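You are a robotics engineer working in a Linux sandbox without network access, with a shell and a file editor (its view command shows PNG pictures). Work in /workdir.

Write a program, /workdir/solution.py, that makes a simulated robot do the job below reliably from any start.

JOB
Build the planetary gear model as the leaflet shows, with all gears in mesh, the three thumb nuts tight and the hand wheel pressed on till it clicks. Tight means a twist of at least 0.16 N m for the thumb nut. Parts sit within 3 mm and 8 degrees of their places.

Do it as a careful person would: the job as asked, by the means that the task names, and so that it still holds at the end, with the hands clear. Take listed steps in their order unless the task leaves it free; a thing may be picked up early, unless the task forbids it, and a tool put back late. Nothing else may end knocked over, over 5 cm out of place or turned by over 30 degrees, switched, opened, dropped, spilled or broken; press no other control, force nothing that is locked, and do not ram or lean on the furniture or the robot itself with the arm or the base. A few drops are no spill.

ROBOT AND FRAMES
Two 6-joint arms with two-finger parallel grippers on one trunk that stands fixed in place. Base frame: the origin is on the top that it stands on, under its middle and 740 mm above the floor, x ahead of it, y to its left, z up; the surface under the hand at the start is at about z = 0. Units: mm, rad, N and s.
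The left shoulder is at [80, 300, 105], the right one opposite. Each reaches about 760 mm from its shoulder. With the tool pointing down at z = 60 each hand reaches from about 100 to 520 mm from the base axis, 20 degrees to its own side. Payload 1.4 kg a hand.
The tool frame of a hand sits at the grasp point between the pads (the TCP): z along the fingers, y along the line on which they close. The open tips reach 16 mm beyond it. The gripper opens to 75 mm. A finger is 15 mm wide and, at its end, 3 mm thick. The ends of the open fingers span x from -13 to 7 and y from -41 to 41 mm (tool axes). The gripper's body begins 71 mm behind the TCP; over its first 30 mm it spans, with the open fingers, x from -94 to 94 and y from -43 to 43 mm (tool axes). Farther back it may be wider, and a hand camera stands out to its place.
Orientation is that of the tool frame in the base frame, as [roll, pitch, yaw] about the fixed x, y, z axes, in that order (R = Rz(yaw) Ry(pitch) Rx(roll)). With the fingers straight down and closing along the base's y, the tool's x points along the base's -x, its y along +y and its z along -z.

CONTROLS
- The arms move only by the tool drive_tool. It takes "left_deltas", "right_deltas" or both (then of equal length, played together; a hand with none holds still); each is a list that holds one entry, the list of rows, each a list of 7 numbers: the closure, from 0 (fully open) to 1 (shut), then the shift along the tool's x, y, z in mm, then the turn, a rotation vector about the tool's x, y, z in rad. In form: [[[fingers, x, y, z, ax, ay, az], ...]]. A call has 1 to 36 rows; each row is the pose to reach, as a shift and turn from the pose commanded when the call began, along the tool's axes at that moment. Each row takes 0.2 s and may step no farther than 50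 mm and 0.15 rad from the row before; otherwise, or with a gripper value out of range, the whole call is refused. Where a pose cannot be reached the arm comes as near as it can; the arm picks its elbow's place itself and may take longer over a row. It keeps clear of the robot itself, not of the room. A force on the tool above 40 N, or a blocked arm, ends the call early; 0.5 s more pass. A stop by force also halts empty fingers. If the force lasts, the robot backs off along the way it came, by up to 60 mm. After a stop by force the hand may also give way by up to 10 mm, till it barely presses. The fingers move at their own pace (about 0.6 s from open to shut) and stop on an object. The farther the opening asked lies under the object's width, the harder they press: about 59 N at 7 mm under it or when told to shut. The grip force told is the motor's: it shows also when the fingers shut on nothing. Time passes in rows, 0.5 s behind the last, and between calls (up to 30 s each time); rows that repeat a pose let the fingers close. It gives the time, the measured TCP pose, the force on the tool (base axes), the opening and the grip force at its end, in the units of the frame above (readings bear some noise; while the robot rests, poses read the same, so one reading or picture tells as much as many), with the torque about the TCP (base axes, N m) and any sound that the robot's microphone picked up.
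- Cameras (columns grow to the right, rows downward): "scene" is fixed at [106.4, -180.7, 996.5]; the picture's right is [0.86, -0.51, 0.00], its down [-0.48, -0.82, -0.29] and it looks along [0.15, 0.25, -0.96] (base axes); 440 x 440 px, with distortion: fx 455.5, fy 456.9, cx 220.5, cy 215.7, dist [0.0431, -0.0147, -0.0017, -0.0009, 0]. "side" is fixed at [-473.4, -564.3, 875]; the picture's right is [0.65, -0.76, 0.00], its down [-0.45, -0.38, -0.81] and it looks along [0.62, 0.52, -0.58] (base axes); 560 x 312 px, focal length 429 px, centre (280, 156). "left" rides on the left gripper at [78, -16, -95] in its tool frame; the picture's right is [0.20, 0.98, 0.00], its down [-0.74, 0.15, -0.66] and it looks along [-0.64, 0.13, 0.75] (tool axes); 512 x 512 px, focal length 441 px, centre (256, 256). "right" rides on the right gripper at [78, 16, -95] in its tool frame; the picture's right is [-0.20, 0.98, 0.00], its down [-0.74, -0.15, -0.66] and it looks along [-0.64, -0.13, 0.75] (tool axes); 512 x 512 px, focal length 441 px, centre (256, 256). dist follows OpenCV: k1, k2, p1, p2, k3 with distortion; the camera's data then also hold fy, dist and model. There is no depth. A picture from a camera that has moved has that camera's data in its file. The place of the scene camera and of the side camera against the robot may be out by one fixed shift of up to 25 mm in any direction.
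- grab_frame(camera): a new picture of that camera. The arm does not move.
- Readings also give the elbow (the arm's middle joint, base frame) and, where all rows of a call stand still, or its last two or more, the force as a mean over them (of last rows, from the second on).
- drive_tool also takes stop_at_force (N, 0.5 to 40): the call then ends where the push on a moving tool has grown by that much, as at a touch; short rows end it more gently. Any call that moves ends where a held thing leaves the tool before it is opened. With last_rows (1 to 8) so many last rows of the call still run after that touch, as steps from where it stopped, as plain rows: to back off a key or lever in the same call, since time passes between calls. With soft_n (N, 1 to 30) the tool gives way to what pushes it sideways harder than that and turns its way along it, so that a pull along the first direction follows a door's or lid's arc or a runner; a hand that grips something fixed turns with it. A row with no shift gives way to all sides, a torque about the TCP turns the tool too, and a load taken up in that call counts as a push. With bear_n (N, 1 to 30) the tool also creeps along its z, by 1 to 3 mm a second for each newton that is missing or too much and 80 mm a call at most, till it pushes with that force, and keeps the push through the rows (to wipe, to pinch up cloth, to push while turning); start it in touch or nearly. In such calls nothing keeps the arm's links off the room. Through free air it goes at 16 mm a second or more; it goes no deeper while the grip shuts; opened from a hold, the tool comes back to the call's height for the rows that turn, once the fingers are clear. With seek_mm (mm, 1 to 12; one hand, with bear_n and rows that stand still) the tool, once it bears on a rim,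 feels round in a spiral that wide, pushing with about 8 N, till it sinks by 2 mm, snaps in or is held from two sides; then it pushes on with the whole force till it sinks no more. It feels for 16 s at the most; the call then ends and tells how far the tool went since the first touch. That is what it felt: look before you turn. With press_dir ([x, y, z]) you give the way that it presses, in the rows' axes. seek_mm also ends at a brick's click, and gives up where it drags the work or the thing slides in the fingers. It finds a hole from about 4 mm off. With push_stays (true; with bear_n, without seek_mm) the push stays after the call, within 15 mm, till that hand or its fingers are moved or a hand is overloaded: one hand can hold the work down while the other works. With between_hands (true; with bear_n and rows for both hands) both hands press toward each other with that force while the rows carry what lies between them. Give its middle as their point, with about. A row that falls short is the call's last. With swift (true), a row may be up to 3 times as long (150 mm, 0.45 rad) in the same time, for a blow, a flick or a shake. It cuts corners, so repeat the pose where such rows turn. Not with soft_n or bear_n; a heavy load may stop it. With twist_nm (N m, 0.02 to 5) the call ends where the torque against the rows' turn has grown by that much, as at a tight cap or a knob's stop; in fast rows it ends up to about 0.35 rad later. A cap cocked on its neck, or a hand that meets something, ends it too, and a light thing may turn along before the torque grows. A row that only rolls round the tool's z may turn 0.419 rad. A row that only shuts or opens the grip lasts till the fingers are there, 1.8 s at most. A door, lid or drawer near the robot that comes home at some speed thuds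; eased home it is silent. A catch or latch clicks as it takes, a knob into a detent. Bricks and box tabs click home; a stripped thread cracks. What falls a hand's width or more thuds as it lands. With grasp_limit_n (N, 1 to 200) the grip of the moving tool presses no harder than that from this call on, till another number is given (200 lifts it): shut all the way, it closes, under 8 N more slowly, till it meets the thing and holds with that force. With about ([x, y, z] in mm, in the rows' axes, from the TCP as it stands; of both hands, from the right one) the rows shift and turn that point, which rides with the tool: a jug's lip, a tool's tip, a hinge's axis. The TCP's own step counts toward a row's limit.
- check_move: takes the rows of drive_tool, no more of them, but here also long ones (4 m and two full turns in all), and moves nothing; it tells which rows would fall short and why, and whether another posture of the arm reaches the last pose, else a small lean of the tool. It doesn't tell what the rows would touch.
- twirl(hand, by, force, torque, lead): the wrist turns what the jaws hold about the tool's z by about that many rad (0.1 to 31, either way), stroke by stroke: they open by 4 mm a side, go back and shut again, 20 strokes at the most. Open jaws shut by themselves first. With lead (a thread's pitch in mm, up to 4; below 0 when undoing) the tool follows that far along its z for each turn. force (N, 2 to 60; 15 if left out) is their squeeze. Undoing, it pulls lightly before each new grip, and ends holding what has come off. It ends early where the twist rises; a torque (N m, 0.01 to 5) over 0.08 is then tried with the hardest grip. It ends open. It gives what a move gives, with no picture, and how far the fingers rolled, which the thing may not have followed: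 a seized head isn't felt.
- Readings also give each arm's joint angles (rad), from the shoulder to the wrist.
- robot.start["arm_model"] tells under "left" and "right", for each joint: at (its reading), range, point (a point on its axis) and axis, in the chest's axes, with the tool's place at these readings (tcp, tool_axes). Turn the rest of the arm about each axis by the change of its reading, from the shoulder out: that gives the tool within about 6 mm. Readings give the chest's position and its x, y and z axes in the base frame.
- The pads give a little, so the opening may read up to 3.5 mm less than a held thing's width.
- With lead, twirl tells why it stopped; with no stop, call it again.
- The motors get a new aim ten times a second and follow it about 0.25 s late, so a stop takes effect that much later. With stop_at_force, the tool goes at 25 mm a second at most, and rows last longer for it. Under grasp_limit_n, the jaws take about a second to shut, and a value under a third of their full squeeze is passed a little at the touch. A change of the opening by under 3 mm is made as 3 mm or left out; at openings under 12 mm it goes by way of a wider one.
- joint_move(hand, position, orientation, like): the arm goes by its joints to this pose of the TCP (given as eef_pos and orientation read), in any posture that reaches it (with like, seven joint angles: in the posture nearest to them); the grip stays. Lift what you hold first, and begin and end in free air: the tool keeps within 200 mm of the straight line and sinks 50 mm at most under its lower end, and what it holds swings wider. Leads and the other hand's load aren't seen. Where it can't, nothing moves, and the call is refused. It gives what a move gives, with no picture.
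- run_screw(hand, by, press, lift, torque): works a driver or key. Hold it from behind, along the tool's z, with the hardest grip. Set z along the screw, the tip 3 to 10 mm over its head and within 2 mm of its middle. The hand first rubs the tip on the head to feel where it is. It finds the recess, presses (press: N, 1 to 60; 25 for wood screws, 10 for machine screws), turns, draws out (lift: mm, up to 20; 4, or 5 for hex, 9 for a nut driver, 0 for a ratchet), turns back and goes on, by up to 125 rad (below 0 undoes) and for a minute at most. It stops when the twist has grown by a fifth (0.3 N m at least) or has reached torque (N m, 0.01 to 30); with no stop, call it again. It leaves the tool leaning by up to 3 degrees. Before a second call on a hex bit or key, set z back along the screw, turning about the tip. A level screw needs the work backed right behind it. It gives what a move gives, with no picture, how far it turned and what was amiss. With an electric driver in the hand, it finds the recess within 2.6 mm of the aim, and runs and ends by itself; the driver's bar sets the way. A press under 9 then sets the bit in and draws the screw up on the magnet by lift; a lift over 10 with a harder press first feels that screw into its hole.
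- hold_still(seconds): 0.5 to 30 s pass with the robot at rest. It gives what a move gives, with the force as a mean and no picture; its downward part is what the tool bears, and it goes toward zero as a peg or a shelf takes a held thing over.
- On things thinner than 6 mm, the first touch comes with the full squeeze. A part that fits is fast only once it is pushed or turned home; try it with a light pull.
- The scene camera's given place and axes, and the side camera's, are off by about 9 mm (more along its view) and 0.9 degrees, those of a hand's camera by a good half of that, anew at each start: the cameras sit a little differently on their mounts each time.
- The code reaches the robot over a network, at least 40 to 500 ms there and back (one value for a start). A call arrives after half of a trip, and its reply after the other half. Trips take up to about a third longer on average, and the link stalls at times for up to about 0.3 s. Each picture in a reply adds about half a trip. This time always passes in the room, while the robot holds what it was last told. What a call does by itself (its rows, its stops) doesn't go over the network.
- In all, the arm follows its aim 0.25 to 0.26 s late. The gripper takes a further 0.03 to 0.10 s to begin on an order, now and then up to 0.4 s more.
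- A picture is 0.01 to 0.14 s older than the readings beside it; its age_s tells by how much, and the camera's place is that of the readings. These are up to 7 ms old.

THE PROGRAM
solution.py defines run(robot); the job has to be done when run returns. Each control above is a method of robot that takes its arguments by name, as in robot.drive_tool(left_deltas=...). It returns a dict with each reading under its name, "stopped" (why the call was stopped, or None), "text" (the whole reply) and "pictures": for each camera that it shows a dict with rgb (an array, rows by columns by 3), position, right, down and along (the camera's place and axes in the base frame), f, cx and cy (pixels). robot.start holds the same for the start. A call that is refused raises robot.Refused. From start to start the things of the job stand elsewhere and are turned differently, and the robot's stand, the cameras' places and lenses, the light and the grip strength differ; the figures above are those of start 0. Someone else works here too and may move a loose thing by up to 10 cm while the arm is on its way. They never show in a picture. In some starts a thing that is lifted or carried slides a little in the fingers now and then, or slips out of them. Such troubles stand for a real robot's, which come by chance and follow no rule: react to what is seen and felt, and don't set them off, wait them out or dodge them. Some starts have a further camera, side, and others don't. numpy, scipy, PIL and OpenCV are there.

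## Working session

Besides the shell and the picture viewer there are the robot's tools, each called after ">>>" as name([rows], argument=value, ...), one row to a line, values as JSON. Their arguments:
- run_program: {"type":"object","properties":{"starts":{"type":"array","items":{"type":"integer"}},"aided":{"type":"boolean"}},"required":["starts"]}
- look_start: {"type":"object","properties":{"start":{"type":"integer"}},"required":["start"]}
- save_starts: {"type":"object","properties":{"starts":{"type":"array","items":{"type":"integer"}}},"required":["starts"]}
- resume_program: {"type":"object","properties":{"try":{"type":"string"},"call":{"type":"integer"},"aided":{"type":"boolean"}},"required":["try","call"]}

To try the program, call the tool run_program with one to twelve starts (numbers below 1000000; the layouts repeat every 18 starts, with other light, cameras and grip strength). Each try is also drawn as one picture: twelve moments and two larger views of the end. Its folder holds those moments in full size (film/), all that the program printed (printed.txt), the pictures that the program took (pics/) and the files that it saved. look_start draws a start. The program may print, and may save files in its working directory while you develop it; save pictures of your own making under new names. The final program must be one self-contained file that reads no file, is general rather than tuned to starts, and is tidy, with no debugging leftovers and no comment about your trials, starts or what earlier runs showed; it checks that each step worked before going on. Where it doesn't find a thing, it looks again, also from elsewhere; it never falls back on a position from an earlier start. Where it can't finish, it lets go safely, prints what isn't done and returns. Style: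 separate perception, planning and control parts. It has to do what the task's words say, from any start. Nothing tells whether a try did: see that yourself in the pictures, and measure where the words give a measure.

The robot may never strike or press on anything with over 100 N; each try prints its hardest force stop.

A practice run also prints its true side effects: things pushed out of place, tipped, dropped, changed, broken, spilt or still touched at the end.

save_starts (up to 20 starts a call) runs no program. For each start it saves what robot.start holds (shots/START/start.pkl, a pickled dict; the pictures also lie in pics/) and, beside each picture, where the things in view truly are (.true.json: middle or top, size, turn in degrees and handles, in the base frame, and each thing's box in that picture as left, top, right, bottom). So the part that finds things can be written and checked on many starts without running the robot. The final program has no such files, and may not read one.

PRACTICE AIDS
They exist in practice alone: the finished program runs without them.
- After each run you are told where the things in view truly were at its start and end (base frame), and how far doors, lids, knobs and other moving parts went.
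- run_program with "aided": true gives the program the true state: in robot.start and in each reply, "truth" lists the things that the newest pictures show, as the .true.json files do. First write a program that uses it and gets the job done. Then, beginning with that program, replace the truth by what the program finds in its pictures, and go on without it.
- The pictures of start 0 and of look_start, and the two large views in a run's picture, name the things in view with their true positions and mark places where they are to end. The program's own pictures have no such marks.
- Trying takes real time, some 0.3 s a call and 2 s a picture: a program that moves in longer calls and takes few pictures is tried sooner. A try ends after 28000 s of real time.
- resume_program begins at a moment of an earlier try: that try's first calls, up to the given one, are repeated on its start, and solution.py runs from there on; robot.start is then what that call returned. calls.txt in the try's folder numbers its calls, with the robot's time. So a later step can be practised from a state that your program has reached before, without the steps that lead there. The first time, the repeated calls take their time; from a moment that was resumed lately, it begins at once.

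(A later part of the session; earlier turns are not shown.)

>>> run_program(starts=[144,146,149,151,154,155,157,159,160,161])

```text
start 144: the program ran to its end; ended at 2309 s after 1358 calls; force stops 0; side effects: none; picture: runs/050_start144/film.png
truly, at the start (base frame, mm): slate gear base middle [330.0, 148.0, 38.0], turned -83.0 degrees; gear spacer middle [280.0, -5.0, 10.0], turned -90.0 degrees; gear spacer middle [280.0, -65.0, 10.0], turned -90.0 degrees; gear spacer middle [280.0, -125.0, 10.0], turned -90.0 degrees; gear spacer middle [280.0, -185.0, 10.0], turned -90.0 degrees; planet bearing middle [338.0, -5.0, 18.0], turned -90.0 degrees; planet gear middle [293.0, 529.0, 10.0], turned -148.0 degrees; pillar sleeve middle [396.0, -5.0, 15.0], turned -90.0 degrees; planet bearing middle [338.0, -65.0, 18.0], turned -90.0 degrees; planet gear middle [292.0, 421.0, 12.0], turned -90.0 degrees; pillar sleeve middle [396.0, -65.0, 15.0], turned -90.0 degrees; planet bearing middle [338.0, -125.0, 18.0], turned -90.0 degrees; planet gear middle [292.0, 349.0, 12.0], turned -90.0 degrees; pillar sleeve middle [396.0, -125.0, 15.0], turned -90.0 degrees; sun gear middle [220.0, 368.0, 26.0], turned -123.0 degrees; ring gear middle [420.0, 443.0, 16.0], turned -90.0 degrees
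truly, at the end (base frame, mm): slate gear base middle [330.0, 148.0, 38.0], turned -83.0 degrees; planet gear middle [316.0, 116.0, 39.0], turned -101.0 degrees; pillar sleeve middle [366.0, 153.0, 49.0], turned 8.0 degrees; planet gear middle [308.0, 177.0, 39.0], turned -159.0 degrees; planet bearing middle [316.0, 115.0, 36.0], turned -52.0 degrees; planet gear middle [365.0, 153.0, 39.0], turned -128.0 degrees; pillar sleeve middle [316.0, 115.0, 49.0], turned -52.0 degrees; sun gear middle [330.0, 148.0, 56.0], turned -111.0 degrees; ring gear middle [329.0, 149.0, 35.0], turned -133.0 degrees; gear bridge middle [339.0, 149.0, 61.0], turned -83.0 degrees; thumb nut middle [316.0, 115.0, 72.0], turned -11.0 degrees; thumb nut middle [308.0, 177.0, 72.0], turned -130.0 degrees; thumb nut middle [366.0, 153.0, 72.0], turned -34.0 degrees; hand wheel middle [330.0, 148.0, 88.0], turned -160.0 degrees; gear board middle [371.0, 385.0, 13.0], turned -90.0 degrees; fittings board middle [370.0, -95.0, 10.0], turned -90.0 degrees
left: 0 [] troubles 5 t=2309 cpu=213 real=5883 mem=420

start 146: the program ran to its end; ended at 1591 s after 970 calls; force stops 0; side effects: none; picture: runs/050_start146/film.png
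truly, at the start (base frame, mm): slate gear base middle [333.0, 55.0, 38.0], turned -89.0 degrees; gear spacer middle [280.0, -105.0, 10.0], turned -90.0 degrees; gear spacer middle [280.0, -165.0, 10.0], turned -90.0 degrees; gear spacer middle [280.0, -225.0, 10.0], turned -90.0 degrees; gear spacer middle [194.0, -216.0, 4.0], turned 109.0 degrees; planet bearing middle [338.0, -105.0, 18.0], turned -90.0 degrees; planet gear middle [292.0, 393.0, 12.0], turned -90.0 degrees; pillar sleeve middle [347.0, -371.0, 9.0], turned 65.0 degrees; planet bearing middle [338.0, -165.0, 18.0], turned -90.0 degrees; planet gear middle [292.0, 321.0, 12.0], turned -90.0 degrees; pillar sleeve middle [396.0, -165.0, 15.0], turned -90.0 degrees; planet bearing middle [338.0, -225.0, 18.0], turned -90.0 degrees; planet gear middle [361.0, 232.0, 12.0], turned 88.0 degrees; pillar sleeve middle [396.0, -225.0, 15.0], turned -90.0 degrees; sun gear middle [163.0, 220.0, 23.0], turned -45.0 degrees; ring gear middle [423.0, 374.0, 16.0], turned 125.0 degrees
truly, at the end (base frame, mm): slate gear base middle [333.0, 55.0, 38.0], turned -89.0 degrees; gear spacer middle [369.0, 55.0, 29.0], turned -60.0 degrees; gear spacer middle [333.0, 55.0, 29.0], turned -29.0 degrees; gear spacer middle [314.0, 85.0, 29.0], turned -150.0 degrees; gear spacer middle [315.0, 24.0, 29.0], turned 124.0 degrees; planet bearing middle [314.0, 86.0, 36.0], turned 150.0 degrees; planet gear middle [315.0, 23.0, 39.0], turned -165.0 degrees; pillar sleeve middle [368.0, 56.0, 49.0], turned 37.0 degrees; planet bearing middle [315.0, 24.0, 36.0], turned -105.0 degrees; planet gear middle [369.0, 55.0, 39.0], turned -46.0 degrees; pillar sleeve middle [314.0, 86.0, 49.0], turned 164.0 degrees; planet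 bearing middle [369.0, 56.0, 36.0], turned -150.0 degrees; planet gear middle [314.0, 86.0, 39.0], turned 46.0 degrees; pillar sleeve middle [315.0, 24.0, 49.0], turned -134.0 degrees; sun gear middle [333.0, 55.0, 56.0], turned -178.0 degrees; ring gear middle [333.0, 54.0, 35.0], turned 71.0 degrees
left: 0 [] troubles 2 t=1591 cpu=134 real=4921 mem=403

start 149: the program ran to its end; ended at 1698 s after 932 calls; force stops 0; side effects: none; picture: runs/050_start149/film.png
truly, at the start (base frame, mm): slate gear base middle [324.0, 37.0, 38.0], turned -90.0 degrees; gear spacer middle [280.0, -105.0, 10.0], turned -90.0 degrees; gear spacer middle [280.0, -165.0, 10.0], turned -90.0 degrees; gear spacer middle [280.0, -225.0, 10.0], turned -90.0 degrees; gear spacer middle [280.0, -285.0, 10.0], turned -90.0 degrees; planet bearing middle [338.0, -105.0, 18.0], turned -90.0 degrees; planet gear middle [292.0, 393.0, 12.0], turned -90.0 degrees; pillar sleeve middle [396.0, -105.0, 15.0], turned -90.0 degrees; planet bearing middle [338.0, -165.0, 18.0], turned -90.0 degrees; planet gear middle [292.0, 321.0, 12.0], turned -90.0 degrees; pillar sleeve middle [396.0, -165.0, 15.0], turned -90.0 degrees; planet bearing middle [338.0, -225.0, 18.0], turned -90.0 degrees; planet gear middle [292.0, 249.0, 12.0], turned -90.0 degrees; pillar sleeve middle [396.0, -225.0, 15.0], turned -90.0 degrees; sun gear middle [151.0, 302.0, 23.0], turned 6.0 degrees; ring gear middle [420.0, 343.0, 16.0], turned -90.0 degrees
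truly, at the end (base frame, mm): slate gear base middle [324.0, 37.0, 38.0], turned -90.0 degrees; gear spacer middle [306.0, 69.0, 29.0], turned 28.0 degrees; gear spacer middle [305.0, 6.0, 29.0], turned -107.0 degrees; gear spacer middle [323.0, 37.0, 29.0], turned -17.0 degrees; gear spacer middle [359.0, 37.0, 29.0], turned -17.0 degrees; planet bearing middle [360.0, 38.0, 36.0], turned -77.0 degrees; planet gear middle [306.0, 6.0, 39.0], turned -165.0 degrees; pillar sleeve middle [306.0, 6.0, 49.0], turned -46.0 degrees; planet bearing middle [306.0, 69.0, 36.0], turned -47.0 degrees; planet gear middle [306.0, 68.0, 39.0], turned -165.0 degrees; pillar sleeve middle [360.0, 38.0, 49.0], turned -78.0 degrees; planet bearing middle [306.0, 6.0, 36.0], turned 13.0 degrees; planet gear middle [360.0, 38.0, 39.0], turned -104.0 degrees; pillar sleeve middle [306.0, 69.0, 49.0], turned -46.0 degrees; sun gear middle [324.0, 37.0, 56.0], turned 30.0 degrees; ring gear middle [324.0, 37.0, 35.0], turned -140.0 degrees
left: 0 [] troubles 1 t=1698 cpu=113 real=6316 mem=393

start 151: the program ran to its end; ended at 1631 s after 923 calls; force stops 0; side effects: none; picture: runs/050_start151/film.png
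truly, at the start (base frame, mm): slate gear base middle [261.0, 139.0, 38.0], turned -89.0 degrees; gear spacer middle [286.0, -227.0, 10.0], turned 63.0 degrees; gear spacer middle [230.0, -65.0, 10.0], turned -90.0 degrees; gear spacer middle [230.0, -125.0, 10.0], turned -90.0 degrees; gear spacer middle [242.0, -227.0, 10.0], turned -168.0 degrees; planet bearing middle [288.0, -5.0, 18.0], turned -90.0 degrees; planet gear middle [244.0, 492.0, 12.0], turned -89.0 degrees; pillar sleeve middle [346.0, -5.0, 15.0], turned -90.0 degrees; planet bearing middle [288.0, -65.0, 18.0], turned -90.0 degrees; planet gear middle [244.0, 420.0, 12.0], turned -89.0 degrees; pillar sleeve middle [346.0, -65.0, 15.0], turned -90.0 degrees; planet bearing middle [288.0, -125.0, 18.0], turned -90.0 degrees; planet gear middle [245.0, 348.0, 12.0], turned -89.0 degrees; pillar sleeve middle [346.0, -125.0, 15.0], turned -90.0 degrees; sun gear middle [245.0, 276.0, 29.0], turned -89.0 degrees; ring gear middle [372.0, 443.0, 16.0], turned -89.0 degrees
truly, at the end (base frame, mm): slate gear base middle [261.0, 140.0, 38.0], turned -89.0 degrees; planet gear middle [244.0, 109.0, 39.0], turned -164.0 degrees; planet gear middle [242.0, 171.0, 39.0], turned -137.0 degrees; pillar sleeve middle [243.0, 171.0, 49.0], turned 60.0 degrees; planet gear middle [297.0, 141.0, 39.0], turned -166.0 degrees; pillar sleeve middle [243.0, 109.0, 49.0], turned 15.0 degrees; sun gear middle [261.0, 140.0, 56.0], turned -117.0 degrees; ring gear middle [262.0, 140.0, 35.0], turned -139.0 degrees; gear bridge middle [270.0, 140.0, 61.0], turned -90.0 degrees; thumb nut middle [297.0, 140.0, 72.0], turned 51.0 degrees; thumb nut middle [242.0, 171.0, 72.0], turned -55.0 degrees; thumb nut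 middle [243.0, 108.0, 72.0], turned -102.0 degrees; hand wheel middle [261.0, 140.0, 88.0], turned -59.0 degrees; gear board middle [323.0, 385.0, 13.0], turned -90.0 degrees; fittings board middle [320.0, -95.0, 10.0], turned -90.0 degrees; teal t-shirt middle [532.0, -335.0, 37.0], its own corners (two of the hem, then the upper outer ends) [[600.0, -323.0, 2.0], [556.0, -353.0, 2.0], [422.0, -345.0, 1.0], [546.0, -272.0, 5.0]], the middle of its top edge [496.0, -328.0, 57.0], 16% lying open
left: 0 [] troubles 1 t=1631 cpu=109 real=5948 mem=319

start 154: the program ran to its end; ended at 4988 s after 2549 calls; force stops 0; side effects: none; picture: runs/050_start154/film.png
truly, at the start (base frame, mm): slate gear base middle [313.0, 142.0, 38.0], turned -83.0 degrees; gear spacer middle [280.0, -5.0, 10.0], turned -90.0 degrees; gear spacer middle [280.0, -65.0, 10.0], turned -90.0 degrees; gear spacer middle [280.0, -125.0, 10.0], turned -90.0 degrees; planet bearing middle [338.0, -5.0, 18.0], turned -90.0 degrees; planet gear middle [292.0, 493.0, 12.0], turned -90.0 degrees; planet bearing middle [338.0, -65.0, 18.0], turned -90.0 degrees; planet gear middle [292.0, 421.0, 12.0], turned -90.0 degrees; pillar sleeve middle [396.0, -65.0, 15.0], turned -90.0 degrees; planet bearing middle [338.0, -125.0, 18.0], turned -90.0 degrees; planet gear middle [377.0, 329.0, 12.0], turned -102.0 degrees; pillar sleeve middle [396.0, -125.0, 15.0], turned -90.0 degrees; sun gear middle [224.0, 407.0, 26.0], turned -46.0 degrees; ring gear middle [420.0, 443.0, 16.0], turned -90.0 degrees; gear bridge middle [425.0, 307.0, 23.0], turned -90.0 degrees; thumb nut middle [456.0, -5.0, 13.0], turned -90.0 degrees
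truly, at the end (base frame, mm): slate gear base middle [313.0, 143.0, 38.0], turned -83.0 degrees; planet bearing middle [349.0, 148.0, 36.0], turned -22.0 degrees; planet gear middle [292.0, 171.0, 39.0], turned -101.0 degrees; planet bearing middle [291.0, 171.0, 36.0], turned -38.0 degrees; planet gear middle [349.0, 147.0, 39.0], turned -100.0 degrees; planet bearing middle [299.0, 110.0, 36.0], turned -52.0 degrees; planet gear middle [300.0, 110.0, 39.0], turned 142.0 degrees; sun gear middle [313.0, 143.0, 56.0], turned -171.0 degrees; ring gear middle [314.0, 142.0, 35.0], turned -133.0 degrees; gear bridge middle [309.0, 134.0, 61.0], turned 157.0 degrees; thumb nut middle [349.0, 147.0, 72.0], turned 23.0 degrees; thumb nut middle [517.0, 219.0, 12.0], turned -112.0 degrees; thumb nut middle [291.0, 171.0, 72.0], turned -93.0 degrees; hand wheel middle [420.0, -187.0, 25.0], turned -90.0 degrees; gear board middle [370.0, 385.0, 13.0], turned -90.0 degrees; fittings board middle [370.0, -95.0, 10.0], turned -90.0 degrees
left: 2 ['thumb nut on post 3'] troubles 14 t=4988 cpu=519 real=8107 mem=447

start 155: the program ran to its end; ended at 1501 s after 900 calls; force stops 0; side effects: none; picture: runs/050_start155/film.png
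truly, at the start (base frame, mm): slate gear base middle [314.0, 50.0, 38.0], turned -92.0 degrees; gear spacer middle [280.0, -105.0, 10.0], turned -90.0 degrees; gear spacer middle [280.0, -165.0, 10.0], turned -90.0 degrees; gear spacer middle [280.0, -225.0, 10.0], turned -90.0 degrees; gear spacer middle [209.0, -375.0, 4.0], turned -174.0 degrees; planet bearing middle [338.0, -105.0, 18.0], turned -90.0 degrees; planet gear middle [307.0, 394.0, 12.0], turned -90.0 degrees; pillar sleeve middle [396.0, -105.0, 15.0], turned -90.0 degrees; planet bearing middle [338.0, -165.0, 18.0], turned -90.0 degrees; planet gear middle [306.0, 322.0, 12.0], turned -90.0 degrees; pillar sleeve middle [396.0, -165.0, 15.0], turned -90.0 degrees; planet bearing middle [338.0, -225.0, 18.0], turned -90.0 degrees; planet gear middle [306.0, 250.0, 12.0], turned -90.0 degrees; pillar sleeve middle [396.0, -225.0, 15.0], turned -90.0 degrees; sun gear middle [196.0, 288.0, 23.0], turned -54.0 degrees; ring gear middle [434.0, 344.0, 16.0], turned -90.0 degrees
truly, at the end (base frame, mm): slate gear base middle [314.0, 51.0, 38.0], turned -92.0 degrees; gear spacer middle [314.0, 51.0, 29.0], turned 59.0 degrees; gear spacer middle [350.0, 49.0, 29.0], turned -61.0 degrees; gear spacer middle [297.0, 83.0, 29.0], turned -46.0 degrees; gear spacer middle [296.0, 20.0, 29.0], turned -68.0 degrees; planet bearing middle [296.0, 20.0, 36.0], turned -76.0 degrees; planet gear middle [296.0, 20.0, 39.0], turned -167.0 degrees; pillar sleeve middle [296.0, 20.0, 49.0], turned -91.0 degrees; planet bearing middle [298.0, 83.0, 36.0], turned -46.0 degrees; planet gear middle [298.0, 82.0, 39.0], turned -107.0 degrees; pillar sleeve middle [350.0, 50.0, 49.0], turned -61.0 degrees;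 planet bearing middle [351.0, 50.0, 36.0], turned -46.0 degrees; planet gear middle [350.0, 50.0, 39.0], turned -17.0 degrees; pillar sleeve middle [297.0, 82.0, 49.0], turned -46.0 degrees; sun gear middle [314.0, 51.0, 56.0], turned 149.0 degrees; ring gear middle [315.0, 51.0, 35.0], turned -142.0 degrees
left: 0 [] troubles 1 t=1501 cpu=115 real=5430 mem=335

start 157: the program ran to its end; ended at 1567 s after 867 calls; force stops 0; side effects: none; picture: runs/050_start157/film.png
truly, at the start (base frame, mm): slate gear base middle [317.0, 53.0, 38.0], turned -91.0 degrees; gear spacer middle [280.0, -105.0, 10.0], turned -90.0 degrees; gear spacer middle [280.0, -165.0, 10.0], turned -90.0 degrees; gear spacer middle [280.0, -225.0, 10.0], turned -90.0 degrees; gear spacer middle [189.0, -355.0, 4.0], turned -5.0 degrees; planet bearing middle [338.0, -105.0, 18.0], turned -90.0 degrees; pillar sleeve middle [396.0, -105.0, 15.0], turned -90.0 degrees; planet bearing middle [338.0, -165.0, 18.0], turned -90.0 degrees; planet gear middle [292.0, 321.0, 12.0], turned -90.0 degrees; pillar sleeve middle [396.0, -165.0, 15.0], turned -90.0 degrees; planet bearing middle [338.0, -225.0, 18.0], turned -90.0 degrees; planet gear middle [292.0, 249.0, 12.0], turned -90.0 degrees; pillar sleeve middle [396.0, -225.0, 15.0], turned -90.0 degrees; sun gear middle [292.0, 177.0, 29.0], turned -90.0 degrees; ring gear middle [497.0, 365.0, 16.0], turned -141.0 degrees; gear bridge middle [425.0, 207.0, 23.0], turned -90.0 degrees
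truly, at the end (base frame, mm): slate gear base middle [317.0, 54.0, 38.0], turned -91.0 degrees; gear spacer middle [317.0, 54.0, 29.0], turned 59.0 degrees; gear spacer middle [353.0, 53.0, 29.0], turned -151.0 degrees; gear spacer middle [300.0, 85.0, 29.0], turned 74.0 degrees; gear spacer middle [298.0, 23.0, 29.0], turned -142.0 degrees; planet bearing middle [300.0, 85.0, 36.0], turned 13.0 degrees; planet gear middle [298.0, 23.0, 39.0], turned -137.0 degrees; pillar sleeve middle [299.0, 23.0, 49.0], turned -47.0 degrees; planet bearing middle [298.0, 23.0, 36.0], turned 14.0 degrees; planet gear middle [300.0, 85.0, 39.0], turned -107.0 degrees; pillar sleeve middle [353.0, 53.0, 49.0], turned -79.0 degrees; planet bearing middle [353.0, 53.0, 36.0], turned 74.0 degrees; planet gear middle [353.0, 53.0, 39.0], turned -18.0 degrees; pillar sleeve middle [300.0, 85.0, 49.0], turned -47.0 degrees; sun gear middle [317.0, 54.0, 56.0], turned -91.0 degrees; ring gear middle [317.0, 54.0, 35.0], turned 178.0 degrees
left: 0 [] troubles 0 t=1567 cpu=112 real=5195 mem=300

start 159: the program ran to its end; ended at 1603 s after 967 calls; force stops 0; side effects: none; picture: runs/050_start159/film.png
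truly, at the start (base frame, mm): slate gear base middle [267.0, 207.0, 38.0], turned -91.0 degrees; gear spacer middle [225.0, 69.0, 10.0], turned -91.0 degrees; gear spacer middle [223.0, 9.0, 10.0], turned -91.0 degrees; gear spacer middle [222.0, -51.0, 10.0], turned -91.0 degrees; gear spacer middle [108.0, -130.0, 4.0], turned -174.0 degrees; planet bearing middle [283.0, 68.0, 18.0], turned -91.0 degrees; planet gear middle [242.0, 543.0, 12.0], turned -90.0 degrees; pillar sleeve middle [341.0, 66.0, 15.0], turned -91.0 degrees; planet bearing middle [281.0, 8.0, 18.0], turned -91.0 degrees; planet gear middle [242.0, 471.0, 12.0], turned -90.0 degrees; pillar sleeve middle [339.0, 6.0, 15.0], turned -91.0 degrees; planet bearing middle [280.0, -52.0, 18.0], turned -91.0 degrees; planet gear middle [242.0, 399.0, 12.0], turned -90.0 degrees; pillar sleeve middle [338.0, -54.0, 15.0], turned -91.0 degrees; sun gear middle [59.0, 427.0, 23.0], turned 105.0 degrees; ring gear middle [370.0, 493.0, 16.0], turned -90.0 degrees
truly, at the end (base frame, mm): slate gear base middle [267.0, 207.0, 38.0], turned -91.0 degrees; gear spacer middle [267.0, 207.0, 29.0], turned -16.0 degrees; gear spacer middle [303.0, 207.0, 29.0], turned -34.0 degrees; gear spacer middle [249.0, 239.0, 29.0], turned 28.0 degrees; gear spacer middle [249.0, 176.0, 29.0], turned -39.0 degrees; planet bearing middle [303.0, 207.0, 36.0], turned -33.0 degrees; planet gear middle [249.0, 176.0, 39.0], turned 14.0 degrees; pillar sleeve middle [303.0, 207.0, 49.0], turned -16.0 degrees; planet bearing middle [250.0, 239.0, 36.0], turned 13.0 degrees; planet gear middle [250.0, 239.0, 39.0], turned -167.0 degrees; pillar sleeve middle [250.0, 239.0, 49.0], turned 43.0 degrees; planet bearing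 middle [249.0, 176.0, 36.0], turned 44.0 degrees; planet gear middle [303.0, 206.0, 39.0], turned -166.0 degrees; pillar sleeve middle [249.0, 176.0, 49.0], turned -152.0 degrees; sun gear middle [267.0, 207.0, 56.0], turned 89.0 degrees; ring gear middle [268.0, 207.0, 35.0], turned -21.0 degrees
left: 0 [] troubles 1 t=1603 cpu=135 real=4399 mem=324

start 160: the program ran to its end; ended at 1697 s after 1021 calls; force stops 1, the hardest at 40 N; side effects: none; picture: runs/050_start160/film.png
truly, at the start (base frame, mm): slate gear base middle [320.0, -55.0, 38.0], turned -90.0 degrees; gear spacer middle [280.0, -205.0, 10.0], turned -90.0 degrees; gear spacer middle [280.0, -265.0, 10.0], turned -90.0 degrees; gear spacer middle [280.0, -325.0, 10.0], turned -90.0 degrees; gear spacer middle [181.0, -492.0, 4.0], turned 82.0 degrees; planet bearing middle [338.0, -205.0, 18.0], turned -90.0 degrees; planet gear middle [292.0, 293.0, 12.0], turned -90.0 degrees; pillar sleeve middle [396.0, -205.0, 15.0], turned -90.0 degrees; planet bearing middle [338.0, -265.0, 18.0], turned -90.0 degrees; planet gear middle [292.0, 221.0, 12.0], turned -90.0 degrees; pillar sleeve middle [396.0, -265.0, 15.0], turned -90.0 degrees; planet bearing middle [338.0, -325.0, 18.0], turned -90.0 degrees; planet gear middle [357.0, 234.0, 12.0], turned 114.0 degrees; pillar sleeve middle [396.0, -325.0, 15.0], turned -90.0 degrees; sun gear middle [103.0, 167.0, 23.0], turned 19.0 degrees; ring gear middle [476.0, 241.0, 16.0], turned -88.0 degrees
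truly, at the end (base frame, mm): slate gear base middle [319.0, -52.0, 38.0], turned -92.0 degrees; planet gear middle [300.0, -82.0, 39.0], turned 171.0 degrees; pillar sleeve middle [302.0, -20.0, 49.0], turned -138.0 degrees; planet gear middle [302.0, -20.0, 39.0], turned -99.0 degrees; pillar sleeve middle [355.0, -53.0, 49.0], turned -3.0 degrees; planet gear middle [355.0, -53.0, 39.0], turned 110.0 degrees; pillar sleeve middle [300.0, -82.0, 49.0], turned -77.0 degrees; sun gear middle [319.0, -52.0, 56.0], turned -100.0 degrees; ring gear middle [319.0, -52.0, 35.0], turned -140.0 degrees; gear bridge middle [328.0, -52.0, 61.0], turned -92.0 degrees; thumb nut middle [302.0, -20.0, 72.0], turned -47.0 degrees; thumb nut middle [300.0, -82.0, 72.0], turned -156.0 degrees; thumb nut middle [355.0, -53.0, 72.0], turned -66.0 degrees; hand wheel middle [319.0, -52.0, 88.0], turned -3.0 degrees; fittings board middle [370.0, -295.0, 10.0], turned -90.0 degrees; gear board middle [370.0, 185.0, 13.0], turned -90.0 degrees
left: 0 [] troubles 2 t=1697 cpu=119 real=5276 mem=788

start 161: the program ran to its end; ended at 5910 s after 3719 calls; force stops 0; side effects: none; picture: runs/050_start161/film.png
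truly, at the start (base frame, mm): slate gear base middle [320.0, -53.0, 38.0], turned -96.0 degrees; gear spacer middle [301.0, -440.0, 4.0], turned 67.0 degrees; gear spacer middle [280.0, -265.0, 10.0], turned -90.0 degrees; gear spacer middle [280.0, -325.0, 10.0], turned -90.0 degrees; gear spacer middle [192.0, -424.0, 4.0], turned -60.0 degrees; planet bearing middle [338.0, -205.0, 18.0], turned -90.0 degrees; planet gear middle [292.0, 293.0, 12.0], turned -90.0 degrees; pillar sleeve middle [396.0, -205.0, 15.0], turned -90.0 degrees; planet bearing middle [338.0, -265.0, 18.0], turned -90.0 degrees; planet gear middle [292.0, 221.0, 12.0], turned -90.0 degrees; pillar sleeve middle [396.0, -265.0, 15.0], turned -90.0 degrees; planet bearing middle [338.0, -325.0, 18.0], turned -90.0 degrees; planet gear middle [363.0, 142.0, 12.0], turned -95.0 degrees; pillar sleeve middle [396.0, -325.0, 15.0], turned -90.0 degrees; sun gear middle [63.0, 91.0, 23.0], turned 7.0 degrees; ring gear middle [420.0, 243.0, 16.0], turned -90.0 degrees
truly, at the end (base frame, mm): slate gear base middle [320.0, -53.0, 38.0], turned -96.0 degrees; gear spacer middle [320.0, -53.0, 29.0], turned 150.0 degrees; gear spacer middle [356.0, -57.0, 29.0], turned 8.0 degrees; gear spacer middle [298.0, -83.0, 29.0], turned 8.0 degrees; planet bearing middle [298.0, -82.0, 36.0], turned -67.0 degrees; planet gear middle [299.0, -82.0, 39.0], turned -109.0 degrees; pillar sleeve middle [357.0, -144.0, 7.0], turned -48.0 degrees; planet bearing middle [356.0, -57.0, 36.0], turned -7.0 degrees; planet gear middle [305.0, -21.0, 39.0], turned -112.0 degrees; pillar sleeve middle [356.0, -57.0, 49.0], turned 8.0 degrees; planet bearing middle [305.0, -21.0, 36.0], turned -67.0 degrees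; planet gear middle [355.0, -57.0, 39.0], turned -79.0 degrees; pillar sleeve middle [305.0, -20.0, 49.0], turned -82.0 degrees; sun gear middle [319.0, -53.0, 56.0], turned -127.0 degrees; ring gear middle [320.0, -53.0, 35.0], turned -176.0 degrees; gear bridge middle [425.0, 107.0, 23.0], turned -90.0 degrees
left: 6 ['sleeve on post 3'] troubles 11 t=5910 cpu=920 real=7074 mem=478
```

```bash
cd /workdir; for s in 144 146 149 151 154 155 157 159 160 161; do echo "== $s"; grep -h "TROUBLE\|!!\|STOPPED\|Traceback" runs/050_start$s/log.txt | cut -c1-210 | head -30; done
```

```text
== 144
[332] TROUBLE ('the sun gear is not where it was seen', array([219.23, 366.57,   3.71])) <- build advance bring take
[407] !! drive_tool stopped in row 10 (left hand): the held thing left the tool; the commanded pose is now the measured one []
[407] TROUBLE ('the planet gear has slipped from the fingers', array([324.44, 248.09, 109.02])) <- build advance bring mount travel follow note
[701] !! drive_tool stopped in row 19 (left hand): the torque grew by the amount asked; the commanded pose is now the measured one []
[817] !! drive_tool stopped in row 19 (left hand): the torque grew by the amount asked; the commanded pose is now the measured one []
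[841] !! drive_tool stopped in row 18 (right hand): the held thing left the tool; the commanded pose is now the measured one []
[841] TROUBLE ('the thumb nut has slipped from the fingers', array([231.46, -51.89, 115.27])) <- build advance bring set_down travel follow note
[864] TROUBLE ('the thumb nut is not where it was seen', array([215.13, -33.68,  15.68])) <- build advance bring take
[881] TROUBLE ('the thumb nut is not where it was seen', array([215.88, -34.35,  14.71])) <- build advance bring take
[1298] !! drive_tool stopped in row 19 (left hand): the torque grew by the amount asked; the commanded pose is now the measured one []
== 146
[423] TROUBLE ('the planet gear is not where it was seen', array([343.66, 239.77,   5.98])) <- build advance bring take
[596] !! drive_tool stopped in row 4 (left hand): the held thing left the tool; the commanded pose is now the measured one []
[596] TROUBLE ('the bridge has slipped from the fingers', array([403.54, 186.42,  73.07])) <- build advance bring take clear_off rise move follow note
[728] !! drive_tool stopped in row 20 (left hand): the torque grew by the amount asked; the commanded pose is now the measured one []
[836] !! drive_tool stopped in row 20 (left hand): the torque grew by the amount asked; the commanded pose is now the measured one []
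[937] !! drive_tool stopped in row 20 (left hand): the torque grew by the amount asked; the commanded pose is now the measured one []
== 149
[399] !! drive_tool stopped in row 8 (left hand): the held thing left the tool; the commanded pose is now the measured one []
[399] TROUBLE ('the planet gear has slipped from the fingers', array([325.81, 291.06, 107.04])) <- build advance bring mount travel follow note
[697] !! drive_tool stopped in row 3 (right hand): the torque grew by the amount asked; the commanded pose is now the measured one []
[800] !! drive_tool stopped in row 20 (left hand): the torque grew by the amount asked; the commanded pose is now the measured one []
[895] !! drive_tool stopped in row 11 (right hand): the torque grew by the amount asked; the commanded pose is now the measured one []
== 151
[654] !! drive_tool stopped in row 19 (left hand): the torque grew by the amount asked; the commanded pose is now the measured one []
[755] !! drive_tool stopped in row 20 (left hand): the torque grew by the amount asked; the commanded pose is now the measured one []
[854] !! drive_tool stopped in row 19 (left hand): the torque grew by the amount asked; the commanded pose is now the measured one []
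[880] TROUBLE ('the right hand cannot reach a pose',) <- build advance bring mount move aim
== 154
[625] TROUBLE ('no sleeve is to be seen',) <- build advance bring choose
[763] !! drive_tool stopped in row 5 (right hand): the held thing left the tool; the commanded pose is now the measured one []
[763] TROUBLE ('the sleeve has slipped from the fingers', array([ 482.79, -114.9 ,  120.27])) <- build advance bring mount travel follow note
[965] TROUBLE ('the bridge is not where it was seen', array([419.06, 307.47,  19.78])) <- build advance bring take
[984] !! drive_tool stopped in row 1 (left hand): the held thing left the tool; the commanded pose is now the measured one []
[985] TROUBLE ('the fingers have not closed on the bridge', array([424.69, 299.98,  20.84])) <- build advance bring take close_on
[1034] !! drive_tool stopped in row 7 (left hand): the held thing left the tool; the commanded pose is now the measured one []
[1034] TROUBLE ('the thumb nut has slipped from the fingers', array([390.3 ,  99.12, 114.79])) <- build advance bring mount travel follow note
[1133] !! drive_tool stopped in row 19 (left hand): the torque grew by the amount asked; the commanded pose is now the measured one []
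[1249] !! drive_tool stopped in row 19 (left hand): the torque grew by the amount asked; the commanded pose is now the measured one []
[1272] !! drive_tool stopped in row 7 (right hand): the held thing left the tool; the commanded pose is now the measured one []
[1272] TROUBLE ('the thumb nut has slipped from the fingers', array([337.72,  78.62, 120.76])) <- build advance bring mount travel follow note
[1293] TROUBLE ('no thumb nut is within reach', array([513.45, 222.22,  11.58])) <- build advance bring choose
[1303] TROUBLE ('no thumb nut is within reach', array([513.14, 222.54,  11.87])) <- build advance bring choose
[1532] TROUBLE ('no thumb nut is within reach', array([512.85, 222.88,  12.12])) <- build advance bring choose
[1756] TROUBLE ('no thumb nut is within reach', array([512.79, 222.92,  12.02])) <- build advance bring choose
[1980] TROUBLE ('no thumb nut is within reach', array([512.89, 222.97,  11.9 ])) <- build advance bring choose
[2059] TROUBLE ('the thumb nut is not where it was seen', array([192.34, 706.94,  31.79])) <- build advance bring take
[2310] TROUBLE ('no thumb nut is within reach', array([512.98, 222.95,  11.86])) <- build advance bring choose
[2546] TROUBLE ('no thumb nut is within reach', array([512.61, 223.18,  12.17])) <- build advance bring choose
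[2546] TROUBLE ('the thumb nut on post 3 has gone wrong too often',) <- build
[2546] STOPPED Trouble('the thumb nut on post 3 has gone wrong too often')
Traceback (most recent call last):
== 155
[226] !! drive_tool stopped in row 9 (right hand): the held thing left the tool; the commanded pose is now the measured one []
[226] TROUBLE ('the spacer has slipped from the fingers', array([ 314.59, -277.5 ,  111.95])) <- build advance bring mount travel follow note
[650] !! drive_tool stopped in row 7 (left hand): the torque grew by the amount asked; the commanded pose is now the measured one []
[757] !! drive_tool stopped in row 20 (left hand): the torque grew by the amount asked; the commanded pose is now the measured one []
[858] !! drive_tool stopped in row 20 (left hand): the torque grew by the amount asked; the commanded pose is now the measured one []
== 157
[630] !! drive_tool stopped in row 19 (left hand): the torque grew by the amount asked; the commanded pose is now the measured one []
[737] !! drive_tool stopped in row 18 (left hand): the torque grew by the amount asked; the commanded pose is now the measured one []
[833] !! drive_tool stopped in row 20 (left hand): the torque grew by the amount asked; the commanded pose is now the measured one []
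== 159
[79] !! drive_tool stopped in row 5 (right hand): the arm was blocked (forearm on the robot's body); the commanded pose is now the measured one []
[79] TROUBLE ("the right hand was stopped on its way: stopped in row 5 (right hand): the arm was blocked (forearm on the robot's body); the commanded pose is now the measured one",) <- survey survey sweep visit
[225] TROUBLE ('the spacer is not where it was seen', array([ 126.05, -131.59,    0.1 ])) <- build advance bring take
[721] !! drive_tool stopped in row 19 (left hand): the torque grew by the amount asked; the commanded pose is now the measured one []
[827] !! drive_tool stopped in row 20 (left hand): the torque grew by the amount asked; the commanded pose is now the measured one []
[928] !! drive_tool stopped in row 20 (left hand): the torque grew by the amount asked; the commanded pose is now the measured one []
== 160
[143] !! drive_tool stopped in row 12 (right hand): the held thing left the tool; the commanded pose is now the measured one []
[143] TROUBLE ('the spacer has slipped from the fingers', array([ 361.44, -283.2 ,  111.44])) <- build advance bring mount travel follow note
[172] !! drive_tool stopped in row 13 (right hand): the force on the tool passed its limit at 40 N (the readings are from after the stop); the commanded pose is now the measured one []
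[274] TROUBLE ('the right hand cannot reach a pose',) <- build advance bring mount move aim
[769] !! drive_tool stopped in row 22 (right hand): the torque grew by the amount asked; the commanded pose is now the measured one []
[874] !! drive_tool stopped in row 19 (left hand): the torque grew by the amount asked; the commanded pose is now the measured one []
[979] !! drive_tool stopped in row 6 (right hand): the torque grew by the amount asked; the commanded pose is now the measured one []
== 161
[430] !! drive_tool stopped in row 4 (left hand): the held thing left the tool; the commanded pose is now the measured one []
[430] TROUBLE ('the ring gear has slipped from the fingers', array([379.81, 200.86,  67.5 ])) <- build advance bring take clear_off rise move follow note
[516] !! drive_tool stopped in row 6 (right hand): the held thing left the tool; the commanded pose is now the measured one []
[516] TROUBLE ('the sleeve has slipped from the fingers', array([ 357.2 , -119.05,  118.43])) <- build advance bring mount travel follow note
[746] TROUBLE ('no sleeve is to be seen',) <- build advance bring choose
[1221] TROUBLE ('no sleeve is to be seen',) <- build advance bring choose
[1743] TROUBLE ('no sleeve is within reach', array([245.88, -73.35,  10.29])) <- build advance bring choose
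[2365] TROUBLE ('no sleeve is to be seen',) <- build advance bring choose
[2798] TROUBLE ('no sleeve is to be seen',) <- build advance bring choose
[2972] TROUBLE ('no sleeve is within reach', array([308.84, 342.41,  21.13])) <- build advance bring choose
[3119] TROUBLE ('no sleeve is within reach', array([ 347.19, -151.62,    6.41])) <- build advance bring choose
[3137] TROUBLE ('no sleeve is within reach', array([ 347.16, -151.82,    6.62])) <- build advance bring choose
[3716] TROUBLE ('no sleeve is to be seen',) <- build advance bring choose
[3716] TROUBLE ('the sleeve on post 3 has gone wrong too often',) <- build
[3716] STOPPED Trouble('the sleeve on post 3 has gone wrong too often')
Traceback (most recent call last):
```

```bash
cd /workdir && awk -F'[][]' '$2>=143 && $2<=185' runs/050_start160/log.txt | cut -c1-260; echo; awk -F'[][]' '$2>=262 && $2<=276' runs/050_start160/log.txt | cut -c1-200; echo; awk -F'[][]' '$2>=866 && $2<=884' runs/050_start151/log.txt | cut -c1-200; echo; awk -F'[][]' '$2>=60 && $2<=100' runs/050_start159/log.txt | cut -c1-300; sed -n 74,84p runs/050_start159/calls.txt | cut -c1-250
```

```text
[143] !! drive_tool stopped in row 12 (right hand): the held thing left the tool; the commanded pose is now the measured one []
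[143] TEXT drive_tool ['stopped in row 12 (right hand): the held thing left the tool; the commanded pose is now the measured one'] ['stopped', 'text', 'time', "right joints allow a turn about the tool's z of", 'stopped in row 12 (right hand)', 'pictures']
[143] TROUBLE ('the spacer has slipped from the fingers', array([ 361.44, -283.2 ,  111.44])) <- build advance bring mount travel follow note
[143] ##### recover spacer on the centre pin [ 361.44 -283.2   111.44] t=225 cpu=59 real=439 mem=272
[146]   grip 75.0  F[-0.1  0.6 -0.7] T[-0.02 -0.01  0.04] w74.5
[146] search (array([ 361.44, -283.2 ,  111.44]),) ['spacer']
[148] look right jit (0.05 -0.30 -0.11 | 0.0 -0.0 0.1) BASE -1.00 thum:0.56 thum:0.57 slee:0.54 bear:0.72 bear:0.60 bear:0.62 spac:0.78 spac:0.73 slee:0.54
[148] confirm spacer(336,-359,8.2 t1|0.23/1)
[150] look right jit (-0.10 0.19 -0.01 | 0.1 -0.0 0.0) BASE -1.00 thum:0.54 thum:0.60 slee:0.62 bear:0.66 bear:0.69 spac:0.58 spac:0.71 hand:0.81 slee:0.55 spac:0.69
[152] look right jit (0.20 0.10 0.09 | -0.1 -0.0 -0.0) BASE -1.00 thum:0.56 slee:0.64 bear:0.65 bear:0.65 spac:0.76 hand:0.74 spac:0.74
[152]   -> spacer(336,-359,6.3 t0|0.66/3)
[152] ##### recovered bearing(331,-210,14.0 t0|1.70/15) bearing(330,-270,14.1 t0|2.30/18) bearing(330,-330,14.1 t0|3.06/21) bridge(412,101,19.9 t0|1.42/8) hand wh(411,-393,5.3 t0|3.76/16) planet (290,288,6.1 t0|0.66/2) planet (289,216,6.0 t0|0.62/2) planet (35
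[152] ===== spacer on the centre pin  t=236 cpu=60 real=453 mem=272
[152] take right spacer(273,-210,6.3 t0|1.86/9) cost 1.5  tilt 0.00
[154] look right jit (-0.18 -0.74 -0.19 | 0.1 0.0 0.2) BASE -1.00 thum:0.60 thum:0.59 slee:0.57 slee:0.58 bear:0.54 bear:0.61 spac:0.74 spac:0.69
[155]   move [ 0.4  0.5 -0.4] F [-0.1 -1.1  0.2]
[156] look right jit (-0.17 -0.44 -0.14 | 0.0 0.0 0.1) BASE -1.00 thum:0.62 thum:0.60 slee:0.55 slee:0.62 bear:0.59 spac:0.73 spac:0.75
[157]   grip 28.0  F[ 0.8 -0.8  0.2] T[ 0.02  0.01 -0.01] w27.6
[158]   move [-1.1 -0.6 -0.5] F [0.  0.3 0. ]
[159]   move [ 0.8  0.2 -1.4] F [-1.5 -0.9  0.2]
[160]   grip 0.0  F[-0.3  0.1  1.6] T[-0.04  0.02  0.01] w17.1
[161]   move [-0.3 -0.1  0.4] F [-0.2  0.4 -0.5] (-40.40 -149.72 20.54 | 0.2 -0.1 0.7)
[163] look right jit (0.02 0.02 -0.19 | 0.0 -0.0 -0.0) BASE 0.53 
[163]  held 0.51 seen 0.61 (0.18 -0.27 0.28 | 0.0 0.6 -0.0) part in base (1.10 2.64 66.78 | -0.1 0.4 0.3)
[164]   move [-1.2 -1.8 -1.6] F [ 2.4  1.1 -0.5] (-1.36 -1.84 35.37 | -0.2 0.6 0.0)
[165]   move [0.7 0.1 1.5] F [1.2 0.7 0. ] (0.71 0.14 32.52 | 0.1 -0.1 -0.1)
[166]   move [ 0.1 -0.3  1. ] F [-0.1  0.9  0.7] (0.39 -0.26 32.48 | -0.1 -0.3 0.1)
[167]   move [-0.8 -0.9 -0.1] F [0.4 1.2 0.1] (-0.71 -1.00 31.31 | -0.0 -0.1 0.0)
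[168]   move [0.  0.4 0.5] F [ 1.3 -0.1  1. ] (-0.21 0.13 31.63 | 0.1 -0.0 -0.0)
[169] look right jit (-0.34 -0.41 -0.05 | 0.0 -0.0 0.1) BASE 0.56 
[169]  held 0.46 seen 0.61 (0.25 -0.22 0.26 | 0.0 0.5 -0.0) part in base (0.58 -0.68 31.70 | -0.0 -0.2 -0.1)
[170]   move [ 0.4  0.2 -0.3] F [0.2 0.1 0.3] (0.64 -0.03 30.91 | 0.1 -0.2 -0.2)
[171] look right jit (-0.08 -0.09 -0.13 | 0.0 -0.0 0.0) BASE 0.54 
[171]  held 0.46 seen 0.61 (0.18 -0.26 0.31 | 0.0 0.6 -0.0) part in base (0.30 0.23 31.11 | 0.0 -0.2 -0.2)
[172] !! drive_tool stopped in row 13 (right hand): the force on the tool passed its limit at 40 N (the readings are from after the stop); the commanded pose is now the measured one []
[172] TEXT drive_tool ['stops so far: 1, the hardest at 40 N'] ['stopped', 'text', 'time', "right joints allow a turn about the tool's z of", 'stops so far', 'stopped in row 13 (right hand)', 'pictures']
[172]   press 7 5.4s F[2.4 0.9 3.2] T[0.01 0.04 0.04] w17.1 (-0.05 -0.11 0.87 | 0.0 -0.1 -0.2)
[173]   grip 25.1  F[ 0.4 -0.1  0.7] T[0.02 0.02 0.01] w25.2
[174]   move [-0.9 -0.9 -3.1] F [-0.8 -0.2 -1.6]
[175] look right jit (0.06 0.09 0.24 | 0.0 -0.0 0.0) BASE 0.51 
[175]  ONPIN spacer z 1.39 (seat 0) 0.69 seen 0.69
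[175] ===== spacer on the centre pin placed z 1.39 t=267 cpu=63 real=504 mem=272
[177] look right jit (0.44 -0.29 0.31 | -0.0 0.0 0.0) BASE 0.53 
[178]   move [0.4 0.5 0.8] F [-1.  -1.   0.3]
[179]   move [ 0.1  0.5 -0.9] F [-0.7 -0.1  1.1]
[180]   grip 0.0  F[-1.9  0.8  2.6] T[ 0.08 -0.21  0.27] w16.8
[181]   press 7 2.2s F[-2.4  1.2  4.8] T[ 0.01 -0.24  0.28] w16.8 (-0.58 0.80 0.60 | 0.1 0.1 1.9)
[182]   grip 24.8  F[-0.5  0.1  1.4] T[-0.01  0.02 -0.01] w24.8
[183]   move [-0.2  0.1 -3. ] F [-1.3  0.2 -1.1]
[184] look right jit (0.00 0.00 0.00 | 0.0 0.0 0.0) BASE 0.26 
[184] REFIND True {} (313.44 -57.82 25.16 | 0.0 0.0 -3.1)
[184]  ONPIN spacer z 1.14 (seat 0) 0.70 seen 0.74
[184] ===== spacer on the centre pin placed z 1.14 t=282 cpu=63 real=524 mem=272
[184] ===== spacer on post 1  t=282 cpu=64 real=525 mem=272
[184] take right spacer(272,-330,6.4 t0|2.92/13) cost 1.6  tilt 0.00
[185]   grip 75.0  F[1.9 1.1 0.6] T[ 0.    0.   -0.03] w74.5

[262]   press 30 4.5s F[-0.3  2.2 31.1] T[-0.03  0.02  0.01] w21.0 (34.69 -3.87 34.88 | -0.6 -1.3 75.2)
[263]   press 3 1.6s F[-1.9 -1.5  3.8] T[ 0.   -0.03 -0.02] w21.0 (36.18 -1.93 43.28 | -0.6 -0.9 75.1)
[264]   move [ 1.9  1.2 -1. ] F [-1.2  0.7  1. ] (37.75 1.45 58.98 | 0.6 0.0 75.1)
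[265]   move [-1.4  0.  -2.9] F [-1.1 -1.3 -0.8] (34.28 0.68 51.12 | 0.1 0.4 75.2)
[266]   move [-0.1  0.6 -0.1] F [1.  1.2 0.5] (35.22 1.40 53.04 | 0.2 -0.1 75.1)
[267]   move [ 1.  -0.   1.9] F [-0.8 -0.4 -0.2] (36.73 0.98 55.67 | -0.1 -0.3 74.7)
[268]   move [-0.1 -0.2  0.1] F [ 0.8 -0.1  0.3] (35.97 0.55 54.59 | -0.2 0.3 74.9)
[269] look right jit (0.09 0.11 0.07 | 0.0 0.0 -0.0) BASE 0.51 
[269]  held 0.66 seen 0.73 (0.00 0.00 0.00 | 0.0 0.0 0.0) part in base (35.91 1.28 59.05 | 20.2 -26.7 72.9)
[270]   press 7 1.6s F[-0.9 -0.2  6.3] T[0.   0.01 0.01] w21.0 (35.09 -0.36 47.71 | 19.8 -26.5 73.2)
[271]   press 30 5.6s F[-0.8  2.9 30.4] T[0.05 0.04 0.04] w21.0 (34.54 -3.06 39.09 | 19.3 -27.1 73.5)
[272]   press 3 1.6s F[-1.5 -1.   3.3] T[-0.02  0.    0.01] w21.0 (36.09 -1.14 47.90 | 19.2 -26.7 73.4)
[273]   press 30 4.8s F[ 0.1  2.5 30.2] T[0.04 0.01 0.01] w21.0 (34.62 -2.86 39.22 | 19.3 -26.9 73.4)
[274]   press 3 1.6s F[-2.5 -0.9  4.2] T[-0.01  0.01  0.  ] w21.0 (36.05 -0.98 47.78 | 19.4 -26.8 73.3)
[274] TROUBLE ('the right hand cannot reach a pose',) <- build advance bring mount move aim
[274] ##### recover bearing on post 1 None t=448 cpu=72 real=811 mem=272

[866]   move [ 0.1 -0.6  0.4] F [ 0.4  0.3 -0.8]
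[866] ===== hand wheel  t=1542 cpu=105 real=5789 mem=319
[866] take right hand wh(361,-194,5.9 t0|3.25/10) cost 2.8  tilt 0.40
[868]   grip 75.0  F[ 0.6 -0.7 -0.5] T[-0.05 -0.02  0.01] w74.6
[870] look right jit (0.03 -0.00 -0.04 | 0.0 -0.0 -0.0) BASE -1.00 hand:0.62
[871]   move [ 2.3  1.2 -0.3] F [-1.1 -0.9 -0.6]
[872] look right jit (-0.12 -0.25 0.32 | 0.0 0.0 -0.0) BASE -1.00 hand:0.56
[873]   grip 54.0  F[ 1.9  0.2 -0.7] T[0. 0. 0.] w53.6
[874]   move [ 0.4 -0.1 -0. ] F [ 1.6  0.2 -0.4]
[875]   move [-1.2 -0.   1. ] F [0.1 1.4 1.2]
[876]   move [-0.7  0.1 -0.3] F [-1.1  0.1 -0.4]
[877]   grip 0.0  F[-1.  -0.3  0.6] T[-0.01  0.01 -0.03] w42.8
[878]   move [ 1.7 -0.  -2.4] F [-0.2  0.6 -1. ] (107.53 -326.16 17.10 | -3.9 7.3 -0.5)
[880] look right jit (0.01 0.16 0.36 | -0.0 -0.1 -0.0) BASE 0.52 
[880]  held 0.85 seen 0.76 (0.00 0.00 0.00 | 0.0 0.0 0.0) part in base (-3.99 0.14 68.12 | 6.1 -6.8 30.4)
[880] TROUBLE ('the right hand cannot reach a pose',) <- build advance bring mount move aim
[880] ##### recover hand wheel None t=1562 cpu=106 real=5807 mem=319
[884] look right jit (0.57 0.13 0.06 | -0.0 0.1 -0.0) BASE 0.59 
[884] set_down [ 239.34 -285.51    0.43] 1.01550731123013

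[79] !! drive_tool stopped in row 5 (right hand): the arm was blocked (forearm on the robot's body); the commanded pose is now the measured one []
[79] TEXT drive_tool ['the right forearm leant on something, up to 38 N', 'hardest press of base, trunk or arm so far: 36 N', 'stops so far: 1', "stopped in row 5 (right hand): the arm was blocked (forearm on the robot's body); the commanded pose is now the measured one"] ['stopped', 'text', 'time',
[79] TROUBLE ("the right hand was stopped on its way: stopped in row 5 (right hand): the arm was blocked (forearm on the robot's body); the commanded pose is now the measured one",) <- survey survey sweep visit travel
74 81.7 s grab_frame
75 83.1 s drive_tool
76 83.2 s grab_frame
77 86.2 s drive_tool
78 86.3 s grab_frame
79 88.3 s drive_tool
80 91.3 s drive_tool
81 91.4 s grab_frame
82 94.2 s drive_tool
83 94.3 s grab_frame
84 98.6 s drive_tool
```

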